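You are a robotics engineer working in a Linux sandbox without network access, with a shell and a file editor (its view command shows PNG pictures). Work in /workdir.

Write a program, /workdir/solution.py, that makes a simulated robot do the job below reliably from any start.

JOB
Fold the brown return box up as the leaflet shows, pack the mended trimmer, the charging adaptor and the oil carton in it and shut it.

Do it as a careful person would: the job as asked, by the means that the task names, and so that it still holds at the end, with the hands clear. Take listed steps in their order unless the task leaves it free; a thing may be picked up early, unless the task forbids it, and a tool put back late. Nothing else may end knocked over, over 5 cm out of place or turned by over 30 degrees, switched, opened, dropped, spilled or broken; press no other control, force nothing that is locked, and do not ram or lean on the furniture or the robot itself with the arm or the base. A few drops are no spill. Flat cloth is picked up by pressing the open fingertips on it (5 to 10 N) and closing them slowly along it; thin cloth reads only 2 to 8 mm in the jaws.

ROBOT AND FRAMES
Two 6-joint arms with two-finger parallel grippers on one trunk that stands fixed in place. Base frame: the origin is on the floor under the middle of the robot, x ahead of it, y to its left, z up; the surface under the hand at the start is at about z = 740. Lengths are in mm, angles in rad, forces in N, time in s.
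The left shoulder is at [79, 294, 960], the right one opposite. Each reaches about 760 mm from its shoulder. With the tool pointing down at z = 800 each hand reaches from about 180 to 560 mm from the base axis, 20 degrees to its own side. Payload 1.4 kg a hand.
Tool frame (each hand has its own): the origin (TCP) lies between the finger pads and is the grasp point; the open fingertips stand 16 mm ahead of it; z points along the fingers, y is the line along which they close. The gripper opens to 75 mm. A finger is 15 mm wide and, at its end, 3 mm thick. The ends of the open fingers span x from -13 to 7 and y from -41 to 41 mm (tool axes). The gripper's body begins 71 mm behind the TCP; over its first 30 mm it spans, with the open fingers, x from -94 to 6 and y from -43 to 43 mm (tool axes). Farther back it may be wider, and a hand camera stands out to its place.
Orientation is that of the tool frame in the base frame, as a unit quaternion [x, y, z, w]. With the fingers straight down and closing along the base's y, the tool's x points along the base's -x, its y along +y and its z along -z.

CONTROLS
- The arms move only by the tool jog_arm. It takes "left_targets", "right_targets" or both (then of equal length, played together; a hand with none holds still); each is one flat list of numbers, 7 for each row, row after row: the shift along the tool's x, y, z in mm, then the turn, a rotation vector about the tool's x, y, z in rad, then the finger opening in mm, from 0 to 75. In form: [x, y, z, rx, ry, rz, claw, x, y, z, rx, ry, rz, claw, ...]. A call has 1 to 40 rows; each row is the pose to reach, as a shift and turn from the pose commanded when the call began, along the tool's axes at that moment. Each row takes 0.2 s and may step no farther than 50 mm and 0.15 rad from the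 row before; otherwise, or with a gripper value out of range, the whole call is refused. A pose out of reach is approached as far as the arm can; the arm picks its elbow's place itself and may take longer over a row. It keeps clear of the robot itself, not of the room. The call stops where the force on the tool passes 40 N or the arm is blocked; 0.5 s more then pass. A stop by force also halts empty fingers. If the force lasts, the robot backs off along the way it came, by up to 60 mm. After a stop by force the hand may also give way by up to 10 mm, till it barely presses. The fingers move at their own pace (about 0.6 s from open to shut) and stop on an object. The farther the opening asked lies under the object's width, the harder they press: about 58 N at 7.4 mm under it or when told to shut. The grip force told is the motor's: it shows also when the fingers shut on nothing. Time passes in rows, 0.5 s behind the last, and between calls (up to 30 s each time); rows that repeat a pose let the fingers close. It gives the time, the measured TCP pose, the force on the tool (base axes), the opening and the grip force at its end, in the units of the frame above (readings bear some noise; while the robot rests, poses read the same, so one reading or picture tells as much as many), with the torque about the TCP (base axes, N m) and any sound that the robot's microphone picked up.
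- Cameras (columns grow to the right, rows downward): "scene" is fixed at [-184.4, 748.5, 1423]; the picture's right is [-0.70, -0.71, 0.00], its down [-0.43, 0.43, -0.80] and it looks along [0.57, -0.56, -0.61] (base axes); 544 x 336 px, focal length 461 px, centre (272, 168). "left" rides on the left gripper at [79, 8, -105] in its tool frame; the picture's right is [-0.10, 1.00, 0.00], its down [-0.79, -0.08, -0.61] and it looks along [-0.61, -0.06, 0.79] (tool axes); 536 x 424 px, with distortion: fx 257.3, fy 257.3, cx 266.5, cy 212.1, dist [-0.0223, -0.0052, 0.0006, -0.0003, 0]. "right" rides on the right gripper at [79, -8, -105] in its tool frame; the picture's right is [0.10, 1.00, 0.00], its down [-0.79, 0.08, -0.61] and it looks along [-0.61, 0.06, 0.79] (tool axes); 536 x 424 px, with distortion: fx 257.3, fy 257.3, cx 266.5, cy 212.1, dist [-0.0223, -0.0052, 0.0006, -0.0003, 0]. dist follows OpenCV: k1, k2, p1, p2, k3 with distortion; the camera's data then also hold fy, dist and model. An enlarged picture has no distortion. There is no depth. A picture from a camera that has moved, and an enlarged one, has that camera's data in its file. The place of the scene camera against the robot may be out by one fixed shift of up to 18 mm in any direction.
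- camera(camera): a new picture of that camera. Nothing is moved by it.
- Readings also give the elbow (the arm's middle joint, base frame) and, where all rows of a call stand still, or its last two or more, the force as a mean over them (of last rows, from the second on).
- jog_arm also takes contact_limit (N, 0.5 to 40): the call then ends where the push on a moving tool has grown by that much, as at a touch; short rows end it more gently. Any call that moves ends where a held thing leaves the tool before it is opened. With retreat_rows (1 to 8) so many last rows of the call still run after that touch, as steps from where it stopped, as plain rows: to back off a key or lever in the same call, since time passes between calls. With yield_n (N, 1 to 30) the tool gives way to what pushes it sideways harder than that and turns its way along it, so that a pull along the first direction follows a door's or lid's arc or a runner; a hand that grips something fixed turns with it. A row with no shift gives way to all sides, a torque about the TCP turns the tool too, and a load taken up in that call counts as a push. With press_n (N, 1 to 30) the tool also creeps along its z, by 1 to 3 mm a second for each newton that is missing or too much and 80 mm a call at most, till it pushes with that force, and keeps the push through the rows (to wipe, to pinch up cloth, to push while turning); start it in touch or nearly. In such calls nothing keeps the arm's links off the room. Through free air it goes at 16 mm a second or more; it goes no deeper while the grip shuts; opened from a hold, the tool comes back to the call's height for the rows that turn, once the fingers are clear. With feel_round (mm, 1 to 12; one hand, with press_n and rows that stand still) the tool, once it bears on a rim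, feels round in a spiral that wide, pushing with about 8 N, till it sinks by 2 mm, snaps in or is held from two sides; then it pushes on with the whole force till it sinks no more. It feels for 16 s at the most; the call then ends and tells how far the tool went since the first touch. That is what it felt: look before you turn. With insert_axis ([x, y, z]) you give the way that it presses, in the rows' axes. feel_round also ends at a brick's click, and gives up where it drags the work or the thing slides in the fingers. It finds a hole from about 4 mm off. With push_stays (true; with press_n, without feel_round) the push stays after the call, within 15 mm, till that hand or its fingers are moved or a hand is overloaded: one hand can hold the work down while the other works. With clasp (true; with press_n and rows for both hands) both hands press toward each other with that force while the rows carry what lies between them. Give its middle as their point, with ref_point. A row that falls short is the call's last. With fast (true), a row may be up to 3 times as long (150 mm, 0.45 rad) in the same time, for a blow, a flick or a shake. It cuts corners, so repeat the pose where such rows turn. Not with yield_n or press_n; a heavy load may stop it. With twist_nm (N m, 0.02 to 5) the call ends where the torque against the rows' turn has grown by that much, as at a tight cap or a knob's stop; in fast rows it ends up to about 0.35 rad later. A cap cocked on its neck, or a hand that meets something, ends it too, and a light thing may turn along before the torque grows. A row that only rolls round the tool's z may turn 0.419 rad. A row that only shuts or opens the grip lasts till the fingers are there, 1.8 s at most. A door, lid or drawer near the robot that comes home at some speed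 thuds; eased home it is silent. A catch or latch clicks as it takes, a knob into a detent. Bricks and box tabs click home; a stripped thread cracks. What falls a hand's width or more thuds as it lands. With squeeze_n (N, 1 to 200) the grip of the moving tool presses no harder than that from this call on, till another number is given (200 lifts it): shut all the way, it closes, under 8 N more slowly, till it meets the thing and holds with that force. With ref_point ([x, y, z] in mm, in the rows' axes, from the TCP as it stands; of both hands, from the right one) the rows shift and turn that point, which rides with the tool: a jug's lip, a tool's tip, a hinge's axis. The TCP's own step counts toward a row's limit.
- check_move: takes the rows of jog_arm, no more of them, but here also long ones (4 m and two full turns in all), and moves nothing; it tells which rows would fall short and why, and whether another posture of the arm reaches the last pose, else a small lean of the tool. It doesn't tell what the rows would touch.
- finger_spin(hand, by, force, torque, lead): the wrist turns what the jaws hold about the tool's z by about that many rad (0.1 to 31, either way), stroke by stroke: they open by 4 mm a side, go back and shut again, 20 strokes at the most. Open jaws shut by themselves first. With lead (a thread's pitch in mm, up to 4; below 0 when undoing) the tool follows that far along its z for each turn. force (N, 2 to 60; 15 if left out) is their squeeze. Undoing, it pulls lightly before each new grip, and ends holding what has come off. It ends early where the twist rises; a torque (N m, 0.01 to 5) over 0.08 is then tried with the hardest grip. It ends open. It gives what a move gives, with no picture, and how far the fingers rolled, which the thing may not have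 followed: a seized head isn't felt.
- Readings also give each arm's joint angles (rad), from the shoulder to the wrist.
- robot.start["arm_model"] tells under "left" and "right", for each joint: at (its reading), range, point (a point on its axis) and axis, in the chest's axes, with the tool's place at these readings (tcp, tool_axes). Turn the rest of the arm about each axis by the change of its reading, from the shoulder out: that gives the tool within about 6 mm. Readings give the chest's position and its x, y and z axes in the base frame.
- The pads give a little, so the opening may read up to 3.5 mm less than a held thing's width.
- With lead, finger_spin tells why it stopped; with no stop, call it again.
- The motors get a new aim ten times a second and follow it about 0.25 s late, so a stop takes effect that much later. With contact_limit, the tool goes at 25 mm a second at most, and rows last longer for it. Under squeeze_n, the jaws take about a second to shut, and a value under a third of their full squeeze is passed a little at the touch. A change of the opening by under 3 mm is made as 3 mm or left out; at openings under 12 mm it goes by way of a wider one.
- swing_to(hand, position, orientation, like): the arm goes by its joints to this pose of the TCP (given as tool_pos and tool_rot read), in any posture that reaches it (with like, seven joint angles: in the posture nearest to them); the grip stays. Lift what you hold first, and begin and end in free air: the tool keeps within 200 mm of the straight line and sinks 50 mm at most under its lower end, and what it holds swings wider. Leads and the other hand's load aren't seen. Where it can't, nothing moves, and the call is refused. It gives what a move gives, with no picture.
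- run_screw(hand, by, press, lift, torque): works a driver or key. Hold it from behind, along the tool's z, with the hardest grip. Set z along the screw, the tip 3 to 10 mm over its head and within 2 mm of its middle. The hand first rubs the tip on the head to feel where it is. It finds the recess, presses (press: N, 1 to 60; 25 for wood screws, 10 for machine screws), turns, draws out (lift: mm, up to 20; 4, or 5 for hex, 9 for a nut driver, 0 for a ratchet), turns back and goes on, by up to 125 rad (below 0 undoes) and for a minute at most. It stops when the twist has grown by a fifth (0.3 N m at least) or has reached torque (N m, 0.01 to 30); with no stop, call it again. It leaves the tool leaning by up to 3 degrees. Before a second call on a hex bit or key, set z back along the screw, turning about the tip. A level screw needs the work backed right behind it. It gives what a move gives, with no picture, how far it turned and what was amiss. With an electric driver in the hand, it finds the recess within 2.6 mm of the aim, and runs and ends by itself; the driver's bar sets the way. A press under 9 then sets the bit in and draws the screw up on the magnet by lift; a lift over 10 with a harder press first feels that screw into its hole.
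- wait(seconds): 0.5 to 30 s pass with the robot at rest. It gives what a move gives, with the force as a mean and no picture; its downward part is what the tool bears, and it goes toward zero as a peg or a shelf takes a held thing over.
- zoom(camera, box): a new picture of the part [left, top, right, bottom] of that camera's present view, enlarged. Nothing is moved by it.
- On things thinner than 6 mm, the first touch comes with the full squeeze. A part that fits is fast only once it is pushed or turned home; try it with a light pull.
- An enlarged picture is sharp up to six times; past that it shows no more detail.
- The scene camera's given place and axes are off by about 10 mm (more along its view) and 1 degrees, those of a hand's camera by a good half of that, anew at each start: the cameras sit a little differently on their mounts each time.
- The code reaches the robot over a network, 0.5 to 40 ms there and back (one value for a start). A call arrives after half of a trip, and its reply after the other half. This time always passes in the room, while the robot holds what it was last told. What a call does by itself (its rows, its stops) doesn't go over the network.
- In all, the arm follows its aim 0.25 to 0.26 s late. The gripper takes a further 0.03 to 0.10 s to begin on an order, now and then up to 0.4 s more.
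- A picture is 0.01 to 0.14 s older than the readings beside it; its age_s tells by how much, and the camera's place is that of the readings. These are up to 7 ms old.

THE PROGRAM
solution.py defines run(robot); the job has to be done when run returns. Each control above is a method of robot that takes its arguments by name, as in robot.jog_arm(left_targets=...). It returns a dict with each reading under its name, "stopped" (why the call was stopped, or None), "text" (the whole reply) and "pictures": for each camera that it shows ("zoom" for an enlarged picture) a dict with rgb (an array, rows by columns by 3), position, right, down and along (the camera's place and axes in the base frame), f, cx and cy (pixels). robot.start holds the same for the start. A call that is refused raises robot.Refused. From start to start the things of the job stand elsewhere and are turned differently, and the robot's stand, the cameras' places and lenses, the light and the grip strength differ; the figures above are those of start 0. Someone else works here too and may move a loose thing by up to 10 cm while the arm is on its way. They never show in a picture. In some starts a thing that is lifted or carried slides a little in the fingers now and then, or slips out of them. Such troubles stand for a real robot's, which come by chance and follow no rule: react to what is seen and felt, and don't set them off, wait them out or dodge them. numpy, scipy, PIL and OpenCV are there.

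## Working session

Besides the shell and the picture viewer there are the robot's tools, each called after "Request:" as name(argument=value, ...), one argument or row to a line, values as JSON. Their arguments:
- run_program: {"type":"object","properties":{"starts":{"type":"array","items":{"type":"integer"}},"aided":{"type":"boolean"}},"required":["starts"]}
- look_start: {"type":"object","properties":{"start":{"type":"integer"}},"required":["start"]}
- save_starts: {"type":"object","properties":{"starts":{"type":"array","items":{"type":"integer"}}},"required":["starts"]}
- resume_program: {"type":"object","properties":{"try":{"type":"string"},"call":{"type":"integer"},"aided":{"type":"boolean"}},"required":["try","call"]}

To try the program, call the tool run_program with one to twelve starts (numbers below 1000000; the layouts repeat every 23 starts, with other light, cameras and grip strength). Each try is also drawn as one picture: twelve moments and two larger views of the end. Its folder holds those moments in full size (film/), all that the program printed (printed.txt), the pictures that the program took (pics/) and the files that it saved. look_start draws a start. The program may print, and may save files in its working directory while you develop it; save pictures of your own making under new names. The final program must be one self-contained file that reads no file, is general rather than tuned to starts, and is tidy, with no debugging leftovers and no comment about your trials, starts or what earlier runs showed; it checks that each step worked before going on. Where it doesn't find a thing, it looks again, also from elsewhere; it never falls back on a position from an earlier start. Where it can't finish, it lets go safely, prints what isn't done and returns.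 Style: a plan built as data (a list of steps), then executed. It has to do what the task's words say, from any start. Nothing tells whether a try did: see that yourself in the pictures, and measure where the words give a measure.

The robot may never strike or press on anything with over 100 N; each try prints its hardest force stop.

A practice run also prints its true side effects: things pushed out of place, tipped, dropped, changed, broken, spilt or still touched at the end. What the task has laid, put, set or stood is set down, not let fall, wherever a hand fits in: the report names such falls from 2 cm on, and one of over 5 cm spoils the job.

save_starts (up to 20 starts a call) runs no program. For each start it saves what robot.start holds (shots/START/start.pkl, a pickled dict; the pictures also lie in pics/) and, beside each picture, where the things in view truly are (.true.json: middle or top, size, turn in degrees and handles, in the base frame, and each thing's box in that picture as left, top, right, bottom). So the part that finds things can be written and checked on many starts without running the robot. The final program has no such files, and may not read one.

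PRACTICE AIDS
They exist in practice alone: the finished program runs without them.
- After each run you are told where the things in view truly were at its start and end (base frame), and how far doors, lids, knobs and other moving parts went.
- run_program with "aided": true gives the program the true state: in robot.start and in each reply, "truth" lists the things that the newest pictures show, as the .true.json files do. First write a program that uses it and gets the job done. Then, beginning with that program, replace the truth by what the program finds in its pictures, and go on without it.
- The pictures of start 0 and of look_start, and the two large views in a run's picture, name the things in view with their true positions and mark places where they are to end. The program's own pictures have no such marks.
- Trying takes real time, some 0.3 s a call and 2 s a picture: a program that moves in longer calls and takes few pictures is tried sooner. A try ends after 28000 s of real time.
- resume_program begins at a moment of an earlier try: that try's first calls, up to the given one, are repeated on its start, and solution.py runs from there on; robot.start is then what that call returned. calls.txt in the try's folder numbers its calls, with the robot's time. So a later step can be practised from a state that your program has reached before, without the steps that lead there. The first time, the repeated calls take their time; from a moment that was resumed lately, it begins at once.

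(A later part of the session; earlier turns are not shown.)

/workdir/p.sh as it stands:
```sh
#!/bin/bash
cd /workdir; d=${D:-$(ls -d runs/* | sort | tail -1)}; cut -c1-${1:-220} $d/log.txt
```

```bash
cd /workdir; ls; wc -l dev/*.py; cat dev/lid.py dev/e31.py
```

```text
__pycache__
b.sh
dev
dry.py
dv.py
fmap.py
p.sh
pics
r.sh
runs
shots
solution.py
start0
t1.py
t10.py
t2.py
t3.py
t4.py
t5.py
t6.py
t7.py
t8.py
t9.py
tmp
tools.py
v.sh
vt.py
     1 dev/_state.py
    74 dev/_x.py
   240 dev/acts.py
    41 dev/base0.py
   176 dev/cell.py
    75 dev/debug.py
    16 dev/e1.py
    25 dev/e10.py
    31 dev/e11.py
    26 dev/e12.py
    18 dev/e13.py
     5 dev/e14.py
    23 dev/e15.py
     4 dev/e16.py
     2 dev/e17.py
     2 dev/e18.py
     2 dev/e19.py
    31 dev/e2.py
     2 dev/e20.py
     2 dev/e21.py
     4 dev/e22.py
     5 dev/e23.py
     3 dev/e24.py
     5 dev/e25.py
    18 dev/e26.py
    35 dev/e27.py
    63 dev/e28.py
    62 dev/e29.py
    28 dev/e3.py
    12 dev/e30.py
     4 dev/e31.py
    24 dev/e4.py
    34 dev/e5.py
    15 dev/e6.py
    26 dev/e7.py
    18 dev/e8.py
    19 dev/e9.py
    67 dev/fitcol.py
    85 dev/kin.py
    70 dev/lid.py
    27 dev/prim.py
    81 dev/rig.py
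    79 dev/rig2.py
   216 dev/see.py
    39 dev/track.py
  1835 total
SIZE={'mended trimmer':(127,33,24),'charging adaptor':(68,38,25),'oil carton':(72,28,24)}
SLOT={'mended trimmer':(-2,0),'charging adaptor':(-60,0),'oil carton':(54,0)}
def grasp(flip,tilt,roll=0.,along=0.): return pose([along,0,9+16*np.cos(np.radians(tilt))-4],rz(flip)@rx(roll)@DOWN@ry(tilt))
def pack(c,name):
    c.peek(); t=c.T[name]; I=inv(c.K.box())@pose([*t['centre'][:2],TABLE],rz(t['yaw'])); wide=SIZE[name][1]; options=[]
    for h,flip,tilt,turn in product(HANDS,(0,180),range(-36,37,6),(90,-90)):
        G=grasp(flip,tilt); pick=Way(I@G,wide+28); put=Way(pose([*SLOT[name],CARD],rz(turn))@G,wide+10)
        options.append((h,[pick,put,raised(pick,85),raised(put,85)],abs(tilt)*.4,(flip,tilt,turn)))
    (h,(pick,put,over,above),_,_),(o,(park,),_,_)=c.choose(options)
    c.travel({h:over,o:park}); c.picture(h); off=c.settle(h,raised(pick,35)); pick=pick._replace(T=shifted(pick.T,off)); c.move(h,pick,step=12,rest=1); c.show(h,'pick')
    c.move(h,pick._replace(w=0),rest=6,squeeze_n=20); c.show(h,'grip'); c.move(h,over._replace(w=0),step=20); c.travel({h:above._replace(w=0)}); c.show(h,'carried'); c.locate(h)
    off=c.settle(h,raised(put,60)._replace(w=0)); put=put._replace(T=shifted(put.T,off)); c.move(h,raised(put,-2)._replace(w=0),step=10,rest=2); c.show(h,'down')
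    c.move(h,raised(put,-1),rest=3); c.move(h,raised(put,85),step=20); c.picture(h); print('  PUT',name,xf(inv(pose([*c.tb['centre'][:2],740],rz(c.tb['yaw']))),c.T[name]['centre']) if name in c.T else None,c.tell())
def lid_pose(total,back=None):
    back=min(total*.62,90) if back is None else back
    return panel_poses({'back':back,'lid':total-back})['lid']
def wing_way(grip,total,w=0.):
    su,side,v,first,last=grip; a=np.radians(min(first+total,last)); L=lid_pose(total); across=unit(EU+su*.14*L[:3,2])
    R=frame(EV*np.sin(a)-UP*np.cos(a)+su*.14*EU*np.cos(np.radians(total)-a),side*across)
    return Way(pose(xf(L,[su*93.5,v,23]),R),w)
def push_way(grip,back,rel,press=None,off=0.,depth=45.):
    u,yaw,first,last,tilt=grip; total=back+rel; L=lid_pose(total,back); lean=np.interp(total,(70,130),(first,last))
    R=rx(-lean)@rz(yaw)@DOWN@ry(-tilt); corner=xf(L,[u,301,-CARD/2]); depth=min(depth,corner[2]-6); W=WEDGE[WEDGE[:,2]>=16-depth]
    a=max(total,90-lean+9*(yaw%180==0)); n=rx(a)@UP; at=WEDGE[(WEDGE[:4]@R.T@n).argmax()]
    return Way(placed(corner-rx(a)@EV*depth-n*off,R,at),0.,None if press is None else n*press,at)
PUSH=[(12,0),(22,5),(38,10),(56,14),(74,17),(87,22),(86,34),(85,46),(87,57),(89,67),(90,76),(90,84),(90,90)]
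def rim_holds(c):
    options=[]; X=np.concatenate([xf(c.K.box(),card_points({**c.angles,'back':88,'lid':a},HEM+('near','far'))) for a in (35,45,55,62)])
    for h,u,side,lean,tilt in product(HANDS,(-30,-55,0),(1,-1),(34,27,20),(0,12,-12,24,-24)):
        way=hem_way((u,side,tilt),(-83,55),lean)._replace(F=np.array([0,4.,-15]))
        options.append((h,[way,raised(way,60)],abs(tilt)*.2+abs(lean-27)*.3+abs(u+30)*.05,(u,side,tilt,lean)))
    return [o for _,_,o in c.ranked(options,X,keep=30)]
def lift_lid(c):
    options=[]
    for h,su,side,v,last in product(HANDS,(1,-1),(1,-1),(235,220),(48,40,32)):
        grip=(su,side,v,0,last); options.append((h,[wing_way(grip,0,40),wing_way(grip,last),wing_way(grip,last+20),raised(wing_way(grip,0,40),60)],(48-last)*.7+(235-v)*.1,grip))
    (h,ways,_,grip),(o,(hold,above),_,_)=c.choose(options,rim_holds(c),skip=('near wing','far wing','flap')+HEM,both=True)
    c.travel({h:ways[-1],o:above._replace(w=75)}); c.locate(o); free=hold._replace(F=None); c.move(o,raised(free,30),rest=2,squeeze_n=50); off=c.settle(o,raised(free,8),axes=(1,1,0)); free=free._replace(T=shifted(free.T,off))
    c.move(o,free,free._replace(F=-UP*8),free._replace(F=hold.F),step=6,rest=1); c.show(o,'hold',hold.at); c.peek(o)
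    c.locate(h); first=wing_way(grip,0,40); off=c.settle(h,raised(first,45)); c.move(h,first._replace(T=shifted(first.T,off)),step=12,rest=1)
    c.move(h,Way(shifted(first.T,off),0),rest=6,squeeze_n=14); c.show(h,'grip')
    top=grip[-1]+20
    c.move(h,*[wing_way(grip,t)._replace(F=lid_pose(t)[:3,2]*np.interp(t,(0,15,90),(0,1,2.2))) for t in np.arange(5,top+1,5)],step=15,rest=10); c.peek()
    c.move(h,*[wing_way(grip,t) for t in np.arange(top,21,-5)],step=15,rest=1); c.peek()
    last=wing_way(grip,22,40); c.move(h,last,rest=3); c.peek(); c.move(h,Way(last.T@pose([0,0,-60],np.eye(3)),40),step=15); c.peek(); c.peek(h); c.holder=o,tuple(free)
def push_lid(c,until=156):
    o,hold=c.holder; hold=Way(*hold); h=OTHER[o]; options=[]; b,r=c.angles['back'],c.angles['lid']
    for u,yaw,first,last,tilt in product((0,30,-30,60),(0,180),(48,42,36),(34,),(0,12,-12,24,-24)):
        grip=(u,yaw,first,last,tilt); options.append((h,[raised(push_way(grip,b,r,off=25),110),push_way(grip,b,r,off=25),push_way(grip,56,14),push_way(grip,86,20),push_way(grip,90,60),fork_way(grip,12,100),fork_way(grip,0,20)],(48-first+9*(yaw%180==0))*.5+abs(u)*.05+abs(tilt)*.3,grip))
    _,f,(_,ways,_,grip)=c.ranked(options,c.obstacles(('lid','flap','near wing','far wing')))[0]; print(grip,f.score)
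    start=push_way(grip,b,r); start=Way(shifted(start.T,EV*50),0); c.travel({h:raised(start,110)}); c.peek(); c.move(h,start,Way(shifted(start.T,-EV*35),0),step=20,rest=1,squeeze_n=50); c.peek(); push=np.zeros(3)
    for back,rel in PUSH:
        if back+rel<b+r+3 or back+rel>until: continue
        push=c.follow(h,[push_way(grip,back,rel)],push,most=8,within=6,step=12)
        if back+rel>110: c.peek(note='%d+%d push %s'%(back,rel,push)); c.peek(o)
    c.pusher=h,grip
def fork_way(grip,ajar,flap,w=None,press=None,behind=52.,down=29.):
    """the rear fingertip on the lid, the front one where the flap's face is at this angle"""
    u,yaw,_,_,tilt=grip; P=panel_poses({'back':90,'lid':90-ajar,'flap':flap}); A,B=xf(P['lid'],[u,301-behind,-CARD/2]),xf(P['flap'],[u,301+down,-CARD/2])
    side=1 if yaw==0 else -1; y=unit(A-B); w=min(np.linalg.norm(A-B),75) if w is None else w; at=(1.5 if tilt==0 else 7 if tilt>0 else -4,side*w/2,16)
    return Way(placed(A,frame(np.cross(y,EU),side*y)@ry(-tilt),at),w,None if press is None else P['lid'][:3,2]*press,at)
def tuck(c):
    o,hold=c.holder; hold=Way(*hold); h,grip=c.pusher; S=c.angles['flap']
    c.move(o,hold,step=15); c.move(o,Way(shifted(hold.T,UP*8),0),Way(shifted(hold.T,UP*10-EV*60),0),Way(shifted(hold.T,UP*10-EV*190),75)); c.peek(o)
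    push=c.follow(h,[fork_way(grip,33,-8,0),fork_way(grip,31,-8,38),fork_way(grip,30,-8,75),fork_way(grip,30,S-25)],most=6,within=4,step=12); c.peek(note='open'); c.peek(o)
    for g,f in ((28,S),(25,88),(22,104),(17,104),(12,101)):
        push=c.follow(h,[fork_way(grip,g,f)],push,most=8,within=3,step=8,squeeze_n=40); c.peek(note='%d %d %s w%.0f'%(g,f,push,c.width(h))); c.peek(o)
    push=c.follow(h,[fork_way(grip,11,60),fork_way(grip,9,-8,75),fork_way(grip,4,-8,75)],push,most=10,within=4,step=12); c.peek(note='in'); c.peek(o)
    c.move(h,fork_way(grip,0,-8,75,14),rest=5); c.peek(note='pressed'); c.mark('shut')
    c.move(h,fork_way(grip,0,-8,75),step=6); c.move(h,raised(fork_way(grip,0,-8,75),20),step=6); c.peek(); c.peek(o); c.move(h,raised(fork_way(grip,0,-8,75),150)); c.r=c.robot.wait(seconds=20); c.peek(); c.peek(o)
def run(robot):
    c=begin(robot); c.tracing=False
    push_lid(c,146); c.mark('ajar')
    if c.angles['lid']>47 or 'DRY' in globals(): tuck(c)
```

Request:
resume_program(
  try="060_start13",
  call=870,
  aided=true,
)

```text
start 13: the program ran to its end; ended at 1295 s after 22 calls; force stops 0; side effects: return box roll is still touched; return box lid is still touched; picture: runs/061_start13/film.png
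truly, at the start (base frame, mm): brown return box middle [415.0, 76.0, 741.0], turned -4.0 degrees; mended trimmer middle [373.0, -177.0, 752.0], turned -173.0 degrees; brown return box inside top [415.0, 77.0, 743.0], turned -4.0 degrees; charging adaptor middle [474.0, -297.0, 752.0], turned 2.0 degrees; oil carton middle [589.0, -210.0, 752.0], turned 174.0 degrees; brown return box left side middle [288.0, 85.0, 741.0], turned to 0.0 degrees (shut 90.0, open 0.0); brown return box left back ear middle [296.0, 196.0, 741.0], turned to 0.0 degrees (shut 90.0, open 0.0); brown return box left front ear middle [280.0, -28.0, 741.0], turned to -0.0 degrees (shut 90.0, open 0.0); brown return box back wall middle [423.0, 188.0, 741.0], turned to -0.0 degrees (shut 90.0, open 0.0); brown return box front wall middle [407.0, -36.0, 741.0], turned to -0.0 degrees (shut 90.0, open 0.0); brown return box wall top middle [405.0, -65.0, 741.0], turned to -0.0 degrees (shut 90.0, open 0.0); brown return box inner wall middle [403.0, -93.0, 741.0], turned to -0.0 degrees (shut 90.0, open 0.0); brown return box right side middle [542.0, 67.0, 741.0], turned to 0.0 degrees (shut 90.0, open 0.0); brown return box left lid wing middle [314.0, 306.0, 741.0], turned to 0.0 degrees (shut 90.0, open 0.0); brown return box lid middle [430.0, 294.0, 741.0], turned to 0.0 degrees (shut 90.0, open 0.0); brown return box right back ear middle [549.0, 178.0, 741.0], turned to 0.0 degrees (shut 90.0, open 0.0)
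truly, at the end (base frame, mm): brown return box middle [401.0, 148.0, 741.0], turned 3.0 degrees; mended trimmer middle [402.0, 141.0, 755.0], turned -85.0 degrees; brown return box inside top [401.0, 150.0, 743.0], turned 3.0 degrees; charging adaptor middle [343.0, 148.0, 755.0], turned 94.0 degrees; oil carton middle [458.0, 150.0, 755.0], turned -87.0 degrees; brown return box wall top middle [406.0, 66.0, 793.0], turned to 77.2 degrees (shut 90.0, open 0.0); brown return box lid middle [400.0, 180.0, 853.0], turned to 40.9 degrees (shut 90.0, open 0.0); brown return box inner wall middle [406.0, 69.0, 769.0], turned to 101.8 degrees (shut 90.0, open 0.0); brown return box front wall middle [406.0, 62.0, 767.0], turned to 90.3 degrees (shut 90.0, open 0.0); brown return box left front ear middle [333.0, 62.0, 768.0], turned to 90.7 degrees (shut 90.0, open 0.0); brown return box lid flap middle [404.0, 106.0, 908.0], turned to 66.0 degrees (shut 90.0, open 0.0); brown return box right lid wing middle [500.0, 168.0, 843.0], turned to 82.7 degrees (shut 90.0, open 0.0); brown return box left lid wing middle [299.0, 158.0, 843.0], turned to 75.5 degrees (shut 90.0, open 0.0); brown return box left side middle [299.0, 143.0, 767.0], turned to 88.4 degrees (shut 90.0, open 0.0); brown return box back wall middle [397.0, 234.0, 767.0], turned to 90.8 degrees (shut 90.0, open 0.0); brown return box right back ear middle [471.0, 232.0, 768.0], turned to 96.0 degrees (shut 90.0, open 0.0)
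truly, parts that move: brown return box left side turns from 90 (shut) to 0 (open) degrees: 0 at the start, 0 to 88.7 on the way, 88.4 at the end; brown return box left back ear turns from 90 (shut) to 0 (open) degrees: 0 at the start, 0 to 90.1 on the way, 90.1 at the end; brown return box left front ear turns from 90 (shut) to 0 (open) degrees: -0 at the start, -0 to 90.8 on the way, 90.7 at the end; brown return box back wall turns from 90 (shut) to 0 (open) degrees: -0 at the start, -0 to 90.8 on the way, 90.8 at the end; brown return box front wall turns from 90 (shut) to 0 (open) degrees: -0 at the start, -0 to 90.5 on the way, 90.3 at the end; brown return box wall top turns from 90 (shut) to 0 (open) degrees: -0 at the start, -0 to 77.5 on the way, 77.2 at the end; brown return box inner wall turns from 90 (shut) to 0 (open) degrees: -0 at the start, -0 to 101.8 on the way, 101.8 at the end; brown return box right side turns from 90 (shut) to 0 (open) degrees: 0 at the start, 0 to 88.7 on the way, 88.7 at the end
```

```bash
cd /workdir; ./p.sh 220 | grep -v '^\[' | grep -v BAD | grep -v 'PEEK  t[0-9]* $'; ls runs/061_start13/pics | tail -30
```

```text
(0, 0, 48, 34, 12) -0.14483156502924466
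  PEEK 86+34 push [ 0.2 -2.2 -0. ] t1289 box 401,149,1 y3 t0 lid=25 back=90 fbe=90 nbe=90
  PEEK 85+46 push [ 0.4 -2.7 -1.1] t1290 lid=36
  PEEK 87+57 push [ 1.8 -5.1 -5.8] t1294 box 401,148,1 y3 t0 lid=41 fbe=95
MARK ajar 1294.8
938_scene.json
938_scene.png
940_scene.json
940_scene.png
948_scene.json
948_scene.png
949_right.json
949_right.png
951_scene.json
951_scene.png
952_right.json
952_right.png
956_scene.json
956_scene.png
957_right.json
957_right.png
```

View /workdir/runs/061_start13/film.png

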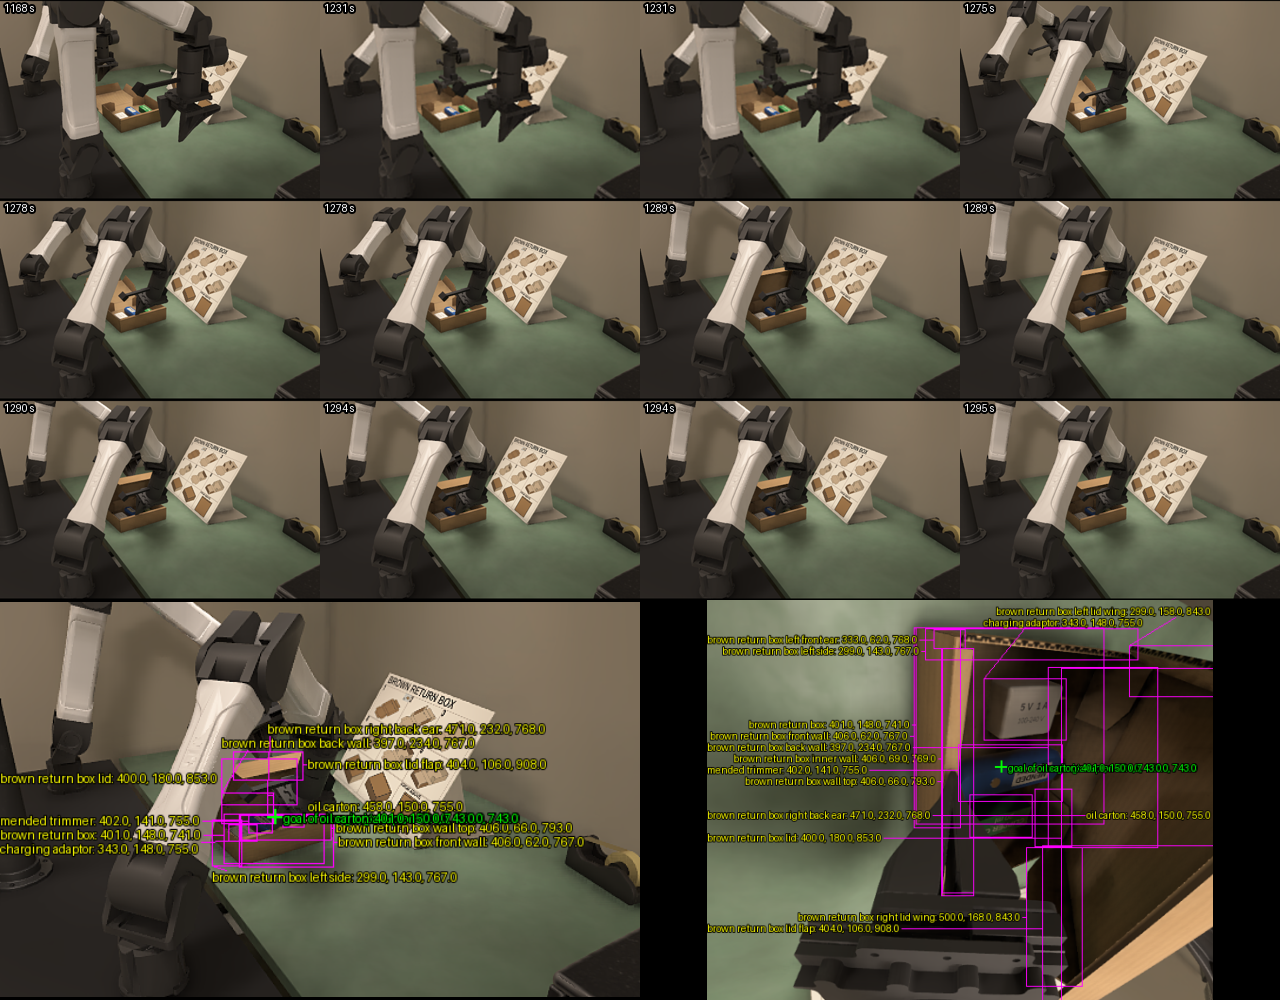

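```bash
cd /workdir; cat dev/kin.py dev/cell.py
```

```text
import numpy as np
from scipy.spatial.transform import Rotation as Rot
def unit(v):
    v=np.asarray(v,float); return v/np.linalg.norm(v)
def pose(p,R):
    T=np.eye(4);T[:3,:3]=R;T[:3,3]=p;return T
def rv(v): return Rot.from_rotvec(v).as_matrix()
def rz(d): return rv([0,0,np.radians(d)])
def ry(d): return rv([0,np.radians(d),0])
def rx(d): return rv([np.radians(d),0,0])
def inv(T):
    return pose(-T[:3,:3].T@T[:3,3],T[:3,:3].T)
DOWN=np.diag([-1.,1,-1])
UP=np.array([0,0,1.])
BASE={'left':np.array([60.,300,960]),'right':np.array([60.,-300,960])}
LO=np.array([-2.58,-1.536,0.035,-1.536,0.035,-2.059]);HI=np.array([2.58,2.059,3.054,1.536,3.107,2.059])
def ik(h,T):
    """returns q (yaw ccw, shoulder, elbow, pitch, yaw5, roll), stretch margin mm, points"""
    R=T[:3,:3]; W=T[:3,3]+R@[-44,0,-166.3]-BASE[h]
    a=np.arctan2(W[1],W[0]); er=np.array([np.cos(a),np.sin(a),0]); n=np.array([-er[1],er[0],0])
    z=R[:,2]; zp=z-n*(z@n); l4=unit(zp)
    P=W-74*l4; r=P@er-20; hgt=P[2]; d=np.hypot(r,hgt)
    L1,L2=264.,252.3
    c=np.clip((L1*L1+d*d-L2*L2)/(2*L1*d),-1,1)
    up=np.arctan2(hgt,r)+np.arccos(c)
    E=np.array([L1*np.cos(up),L1*np.sin(up)])
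    fa=np.arctan2(hgt-E[1],r-E[0])-0.2402
    p4=np.arctan2(l4[2],l4@er)
    if p4>np.pi/2: p4-=2*np.pi
    q2=np.pi/2-up; q3=up-fa; q4=fa-p4
    q5=np.pi/2+np.arcsin(np.clip(z@n,-1,1))
    ax5=np.cross(l4,n)*-1
    x0=ax5*np.sign(ax5@np.cross(n,l4))
    q6=np.arctan2(np.cross(x0,R[:,0])@z,x0@R[:,0])
    pts=dict(E=BASE[h]+er*(20+E[0])+UP*E[1],P=BASE[h]+P,W=BASE[h]+W,ax5=x0)
    return np.array([a,q2,q3,q4,q5,q6]),L1+L2-d,pts
def margin(h,T):
    q,m,_=ik(h,T)
    return min(np.degrees(np.min(np.minimum(q-LO,HI-q)[[0,1,3,4,5]])),m)
CAPS=[((2,3),[0,2,12,-8,10,-50,3]),((2,3),[-2,28,-55,-99,19,-52,3]),((0,1),[-98,59,-74,5,62,-74,3]),((0,),[-46,0,-100,-43,0,-186,30]),((0,),[99,0,-129,-20,0,-118,4]),
((4,),[-4,0,-14,74,0,4,30]),((4,),[-18,-7,-39,70,0,-25,31]),((5,),[-4,-4,9,-2,6,10,44]),((5,),[-25,0,0,-35,7,-240,31]),((6,),[5,0,0,0,0,-264,47])]
def capsules(h,T,w):
    q,m,p=ik(h,T); n=np.array([-np.sin(q[0]),np.cos(q[0]),0])
    l4=unit(p['W']-p['P']); F4=pose(p['W'],np.c_[-p['ax5'],n,l4])
    f=unit(p['P']-p['E']); F3=pose(p['P'],np.c_[np.cross(n,f),n,f])
    S=BASE[h]+20*np.array([n[1],-n[0],0]); u=unit(p['E']-S); F2=pose(p['E'],np.c_[np.cross(n,u),n,u])
    Ts=T.copy();Ts[:3,1]*=-1
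    Fa=T.copy();Fa[:3,3]+=T[:3,1]*w/2; Fb=Ts.copy();Fb[:3,3]+=Ts[:3,1]*w/2
    F=[T,Ts,Fa,Fb,F4,F3,F2]
    return np.array([np.r_[F[f][:3,:3]@c[:3]+F[f][:3,3],F[f][:3,:3]@c[3:6]+F[f][:3,3],c[6]] for fs,c in CAPS for f in fs])
def segd(p,q,r,s):
    d1=q-p;d2=s-r;w=p-r;a=(d1*d1).sum(-1)+1e-9;e=(d2*d2).sum(-1)+1e-9;f=(d2*w).sum(-1);c=(d1*w).sum(-1);b=(d1*d2).sum(-1)
    t=np.clip((b*f-c*e)/(a*e-b*b+1e-6),0,1);u=np.clip((b*t+f)/e,0,1);t=np.clip((b*u-c)/a,0,1)
    return np.linalg.norm(w+d1*t[...,None]-d2*u[...,None],axis=-1)
def gap(Tl,wl,Tr,wr):
    a=capsules('left',Tl,wl)[:,None];b=capsules('right',Tr,wr)[None]
    return (segd(a[...,:3],a[...,3:6],b[...,:3],b[...,3:6])-a[...,6]-b[...,6]).min()
def bodygap(h,T,w):
    c=capsules(h,T,w)[:-2]; t=np.linspace(0,1,6)[:,None,None]; p=c[:,:3]*(1-t)+c[:,3:6]*t
    d=np.stack([p[...,0]-163,np.maximum(p[...,2]-888,780-p[...,2]),np.abs(p[...,1])-434],-1)
    d=np.linalg.norm(np.maximum(d,0),axis=-1)+np.minimum(d.max(-1),0)
    d2=np.sqrt((p[...,0]-60)**2+(np.abs(p[...,1])-300)**2+np.maximum(p[...,2]-980,0)**2)-61
    return (np.minimum(d,d2)-c[:,6]).min()
def joint_axes(h,T):
    """a point on, and the direction of, each joint's axis for the tool at T"""
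    q,_,p=ik(h,T); n=np.array([-np.sin(q[0]),np.cos(q[0]),0]); S=BASE[h]+20*np.array([n[1],-n[0],0])
    return np.array([BASE[h],S,p['E'],p['P'],p['W'],p['W']]),np.array([UP,n,n,n,p['ax5'],T[:3,2]])
def bend(h,T,dq):
    """the tool's pose when the joints stand dq (degrees) off their readings"""
    pts,axes=joint_axes(h,T)
    for c,a,d in list(zip(pts,axes,dq))[::-1]:
        R=rv(a*np.radians(d)); T=pose(c-R@c,R)@T
    return T
def gravity_load(h,T):
    pts,axes=joint_axes(h,T); S,E,Pw=pts[1:4]
    masses=[(1,1.5,(S+E)/2),(2,1.,(E+Pw)/2),(3,.45,(Pw+pts[4])/2),(4,.4,pts[4]),(5,.8,T[:3,:3]@[-35,0,-95]+T[:3,3])]
    return np.array([sum(m*np.cross(c-pts[j],-UP)@axes[j] for k,m,c in masses if k>=j)/100 for j in range(6)])
STIFFNESS=np.array([80.,80,80,10,10,10])
def loaded(h,T,F,point=(0,0,16)):
    """the command at which the soft arm stands at T and pushes with F"""
    pts,axes=joint_axes(h,T); p=T[:3,:3]@point+T[:3,3]
    return bend(h,T,np.degrees((np.cross(p-pts,F)*axes).sum(1)/1000/STIFFNESS))
def compliance(h,T,point):
    """how far the point gives, in mm for each N"""
    pts,axes=joint_axes(h,T); J=np.cross(axes,T[:3,:3]@point+T[:3,3]-pts); return (J.T/STIFFNESS)@J/1000
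from collections import namedtuple
from itertools import product
EU,EV=np.eye(3)[:2]
TIP=(1.5,0,16)
Way=namedtuple('Way','T w F at',defaults=(None,TIP))
class Trouble(Exception):
    pass
def frame(z,y):
    z=unit(z); y=unit(np.asarray(y,float)-z*(z@y)); return np.c_[np.cross(y,z),y,z]
def placed(p,R,at=TIP): return pose(np.asarray(p,float)-R@np.asarray(at,float),R)
def shifted(T,d): return pose(T[:3,3]+d,T[:3,:3])
def raised(way,z): return Way(shifted(way.T,UP*z),way.w,None,way.at)
def between(A,B,t):
    d=inv(A)@B; return A@pose(d[:3,3]*t,rv(Rot.from_matrix(d[:3,:3]).as_rotvec()*t))
def panel_grid(poly,pitch=11.):
    poly=np.array(poly,float); lo,hi=poly.min(0)+.5,poly.max(0)-.5
    q=np.stack(np.meshgrid(*[np.linspace(a,b,int((b-a)/pitch)+2) for a,b in zip(lo,hi)]),-1).reshape(-1,2)
    q=q[inside(poly,q)]; return np.c_[q,np.zeros(len(q))]
GRID={n:panel_grid(p[3]) for n,p in PANELS.items()}
def card_points(angles,skip=()):
    X=np.concatenate([xf(T,GRID[n]) for n,T in panel_poses(angles).items() if n not in skip]); return X[X[:,2]>8]
BULK=np.array([[-80,36,-86,-8,36,-86,15],[-80,-36,-86,-8,-36,-86,15],[-80,0,-86,-8,0,-86,15],[82,-10,-118,82,10,-118,22]],float)
def bulk(T,w):
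    B=np.r_[BULK,[[-4,k*(w/2+2),12,-55,k*(w/2+8),-46,3] for k in (1,-1)]]; return np.c_[xf(T,B[:,:3]),xf(T,B[:,3:6]),B[:,6]]
def point_gap(caps,X):
    if not len(X): return 99.
    a,d=caps[:,None,:3],caps[:,None,3:6]-caps[:,None,:3]; t=np.clip(((X-a)*d).sum(-1)/(d*d).sum(-1),0,1)
    return (np.linalg.norm(X-a-d*t[...,None],axis=-1)-caps[:,None,6]).min()
def arm_gap(a,b):
    a,b=a[...,:,None,:],b[...,None,:,:]
    return (segd(a[...,:3],a[...,3:6],b[...,:3],b[...,3:6])-a[...,6]-b[...,6]).min()
PARK={'left':[pose([290,400,930],rz(15)@DOWN),pose([200,520,960],rz(50)@DOWN)],'right':[pose([300,-290,930],DOWN),pose([200,-500,960],rz(-50)@DOWN)]}
JOINT_SIGN=np.array([1,1,1,1,-1,1])
Fit=namedtuple('Fit','score caps')
class Cell:
    def __init__(s,robot):
        s.robot=robot; s.r=robot.start; s.K=Tracker(); s.mount=dict(MOUNT); s.cast={}; s.mounted=set()
        s.cmd={h:s.read(h) for h in HANDS}; s.w={h:75. for h in HANDS}; s.angles={}; s.things=np.zeros((0,3))
    def read(s,h): return pose(s.r[h+'_tool_pos'],Rot.from_quat(s.r[h+'_tool_rot']).as_matrix())
    def true(s,h): return s.K.true(h,s.read(h))
    def inbox(s,h): return inv(s.K.box())@s.true(h)
    def width(s,h): return s.r[h+'_width']
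    def command(s,h,way):
        B=s.K.box(); T=s.K.read(h,B@way.T)
        return T if way.F is None else loaded(h,T,B[:3,:3]@way.F,way.at)
    def play(s,goals,step=40.,turn=.14,rest=0,**options):
        """goals: {hand: [(commanded pose, opening)]}"""
        rows={h:[] for h in goals}; last=dict(s.cmd)
        for k in range(max(map(len,goals.values()))):
            to={h:g[min(k,len(g)-1)] for h,g in goals.items()}; d=np.array([twist(inv(last[h])@to[h][0]) for h in to])
            n=int(max(np.linalg.norm(d[:,:3],axis=1).max()/step,np.radians(np.linalg.norm(d[:,3:],axis=1).max())/turn))+1
            for h,(T,w) in to.items():
                rows[h]+=[(between(last[h],T,(i+1)/n),w) for i in range(n)]; last[h]=T
        for h in rows: rows[h]+=rows[h][-1:]*rest
        for i in range(0,len(rows[h]),40):
            part={h:r[i:i+40] for h,r in rows.items()}
            for h in part:
                d=[(twist(inv(s.cmd[h])@T),w) for T,w in part[h]]
                options[h+'_targets']=[float(x) for t,w in d for x in (*t[:3],*np.radians(t[3:]),np.clip(w,0,75))]
            s.r=s.robot.jog_arm(**options)
            for h in part: s.cmd[h],s.w[h]=part[h][-1]
            if s.r['stopped'] or 'out of reach' in s.r['text']:
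                for h in (HANDS if s.r['stopped'] else part): s.cmd[h]=s.read(h)
                return False
        return True
    def move(s,h,*ways,**options): return s.play({h:[(s.command(h,w),w.w) for w in ways]},**options)
    def move_both(s,ways,**options): return s.play({h:[(s.command(h,w),w.w) for w in ways[h]] for h in ways},**options)
    def obstacles(s,skip=()): return np.r_[xf(s.K.box(),card_points(s.angles,skip)),s.things]
    def room(s,h,T,w,X):
        """the least spare room, in mm, of one arm at T (base frame), and its capsules"""
        q,reach,_=ik(h,T); caps=capsules(h,T,w); body=np.r_[bulk(T,w),caps]; high=np.r_[body[:4],caps[4:]]
        joints=np.degrees(np.minimum(q-LO,HI-q)[[0,1,3,4,5]].min())
        if min(joints,reach)<0: return min(joints*3,reach)-20,caps
        floor=(np.minimum(high[:,2],high[:,5])-high[:,6]).min()-TABLE
        return min(3*joints-15,reach-8,bodygap(h,T,w)-8,floor-6,point_gap(body,X)-6),caps
    def rate(s,h,ways,X):
        B=s.K.box(); score,caps=99.,[]
        for way in ways:
            T=B@way.T; r,c=s.room(h,T,way.w,X); score=min(score,r); caps.append(c)
            if score<-15: break
            if way.F is not None:
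                T=loaded(h,T,B[:3,:3]@way.F,way.at); score=min(score,3*margin(h,T)-9,bodygap(h,T,way.w)-12); caps.append(capsules(h,T,way.w))
        return Fit(score,np.array(caps))
    def ranked(s,options,X,enough=25.,keep=12):
        """options: (hand, ways, cost, note); the best by spare room less cost"""
        out=[]
        for o in sorted(options,key=lambda o:o[2]):
            if len(out)>=keep and enough-o[2]<=out[keep-1][0]: break
            f=s.rate(o[0],o[1],X)
            if f.score>-8: out.append((min(f.score,enough)-o[2],f,o)); out.sort(key=lambda e:-e[0])
        return out[:keep]
    def parks(s,h): return [(h,[Way(inv(s.K.box())@T,75)],3.*i,None) for i,T in enumerate(PARK[h])]
    def choose(s,work,helper=None,skip=(),keep=12,both=False):
        """the best pair of a working hand's way and the other hand's (parked if there is no helper)"""
        X=s.obstacles(skip if both else ()); best=(-99,None,None); work=s.ranked(work,s.obstacles(skip),keep=keep)
        other={h:s.ranked([o for o in helper if o[0]==h] if helper else s.parks(h),X,keep=5*keep) for h in {OTHER[o[0]] for _,_,o in work}}
        for value,f,o in work:
            for value2,f2,o2 in other[OTHER[o[0]]]:
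                if min(f.score,f2.score,25)-o[2]-o2[2]<=best[0]: continue
                room=min(f.score,f2.score,arm_gap(f.caps[:,None],f2.caps[None])-10,25)
                if room>-8 and room-o[2]-o2[2]>best[0]: best=(room-o[2]-o2[2],o,o2); s.spare=room
        if best[1] is None: raise Trouble('the arms do not reach there')
        return best[1:]
    def swing(s,h,A,B,lift,n=10):
        dq=np.degrees(ik(h,B)[0]-ik(h,A)[0])*JOINT_SIGN; out=[]
        for t in np.arange(1,n+1)/n:
            T=bend(h,A,dq*t); z=A[2,3]*(1-t)+B[2,3]*t+lift*min(1,3*t,3*(1-t))
            out.append(shifted(T,UP*max(z-T[2,3],0)))
        return out[:-1]+[B]
    def travel(s,ways):
        """both hands through free air to these ways"""
        X=s.obstacles(); goal={h:s.command(h,w) for h,w in ways.items()}; a={h:s.cmd[h] for h in HANDS}; b={**a,**goal}; best=(-1e9,None)
        stages=[[b]]+[[{**a,h:b[h]},b] for h in HANDS]
        for h in HANDS:
            o=OTHER[h]; stages+=[[{**a,h:P},{h:P,o:b[o]},b] for P in PARK[h]]
        for lift,via in product((0,60,120),stages):
            path={h:[] for h in HANDS}
            for p,q in zip([a]+via,via):
                far=max(np.abs(ik(h,p[h])[0]-ik(h,q[h])[0]).max() for h in HANDS); n=int(far/.11)+2
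                for h in HANDS: path[h]+=s.swing(h,p[h],q[h],lift*(p[h] is not q[h]),n)
            rooms=[]
            for L,R in zip(path['left'],path['right']):
                (r1,c1),(r2,c2)=[s.room(h,T,75,X) for h,T in zip(HANDS,(L,R))]; rooms.append((r1,r2,arm_gap(c1,c2)-10))
            rooms=np.array(rooms); spare=(rooms-np.minimum(np.minimum(rooms[0],rooms[-1])-3,8)).min()
            if spare>best[0]: best=(spare,path)
            if spare>=0: break
        if best[0]<-12: raise Trouble('no free way for the arms')
        return s.play({h:[(T,ways[h].w if h in ways else s.w[h]) for T in best[1][h]] for h in HANDS},step=45,rest=1)
    def settle(s,h,way,within=1.,tries=3,axes=(1,1,1)):
        """moves there and takes out the arm's lag; returns the command's offset"""
        off=np.zeros(3); s.move(h,way,rest=1)
        for _ in range(tries):
            e=(xf(way.T,way.at)-xf(s.inbox(h),way.at))*axes
            if np.linalg.norm(e)<within: break
            off+=e; s.move(h,way._replace(T=shifted(way.T,off)),rest=1)
        return off
    def follow(s,h,ways,push=(0,0,0),most=11.,within=3.5,**options):
        """leads the soft arm through the ways, pushing harder where it lags; returns the last push"""
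        push=np.array(push,float)
        for way in ways:
            for _ in range(3):
                if not s.move(h,way._replace(F=push+(0 if way.F is None else way.F)),rest=1,**options): raise Trouble('the hand is blocked')
                e=xf(way.T,way.at)-xf(s.inbox(h),way.at); lag=np.linalg.norm(e); R=s.K.box()[:3,:3]
                push+=R.T@np.linalg.solve(compliance(h,s.read(h),way.at)+.3*np.eye(3),R@e)*max(0,1-1/lag)
                push*=most/max(most,np.linalg.norm(push))
                if lag<within: break
            s.trace(h,way,push)
        return push
    def trace(s,h,way,push): pass
    def picture(s,h): return s.robot.camera(camera=h)['pictures'][h]
    def hidden(s,h,view):
        m=hull_mask(view,[xf(inv(s.mount[h]),c) for c in hand_hulls(s.width(h))],5)
        o=OTHER[h]; T=inv(s.true(h)@s.mount[h]); To=s.true(o); hulls=[xf(T@To,c) for c in hand_hulls(s.width(o))]
        cube=np.array(list(product((-.8,.8),repeat=3)))
        hulls+=[xf(T,np.r_[c[:3]+cube*c[6],c[3:6]+cube*c[6]]) for c in capsules(o,To,s.width(o))[6:]]
        return m|hull_mask(view,hulls,10)
    def view(s,h):
        view=View(s.picture(h),s.cast.get(h)); s.cast.setdefault(h,view.cast)
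        if h not in s.mounted and s.width(h)>70:
            M,quality,_=fit_mount(view,MOUNT[h],75)
            if quality>.85: s.mount[h]=M; s.mounted.add(h)
        view.mask=s.hidden(h,view); return view
    def look(s,h,free=None):
        view=s.view(h); C,J,S=s.K.predict(h,s.read(h),s.mount[h]); R=np.clip(2*np.sqrt(np.trace(S[:3,:3])),6,30)
        C,angles,info=fit_box(view,C,s.angles,view.mask,free,radii=[x for x in (30,22,16,10,6,3,2.5) if x<=R*1.3],S=S)
        ok=info['good']>max(15,.33*info['seen']); s.last=(view,C,angles,info)
        if ok: s.K.update(J,S,info['x'][:6],info['cov'][:6,:6]); s.angles=angles
        return ok
    def locate(s,h,free=None):
        """finds the box again after it may have slid"""
        for mm,deg in ((3,.7),(10,2.5),(20,5)):
            s.K.loosen(mm,deg)
            if s.look(h,free): return
        raise Trouble('the box is not where it was')
    def back_off(s,h,lift=60):
        T=s.read(h); w=min(s.width(h)+20,75); s.play({h:[(T,w),(shifted(T,UP*lift),w)]},step=20)
```

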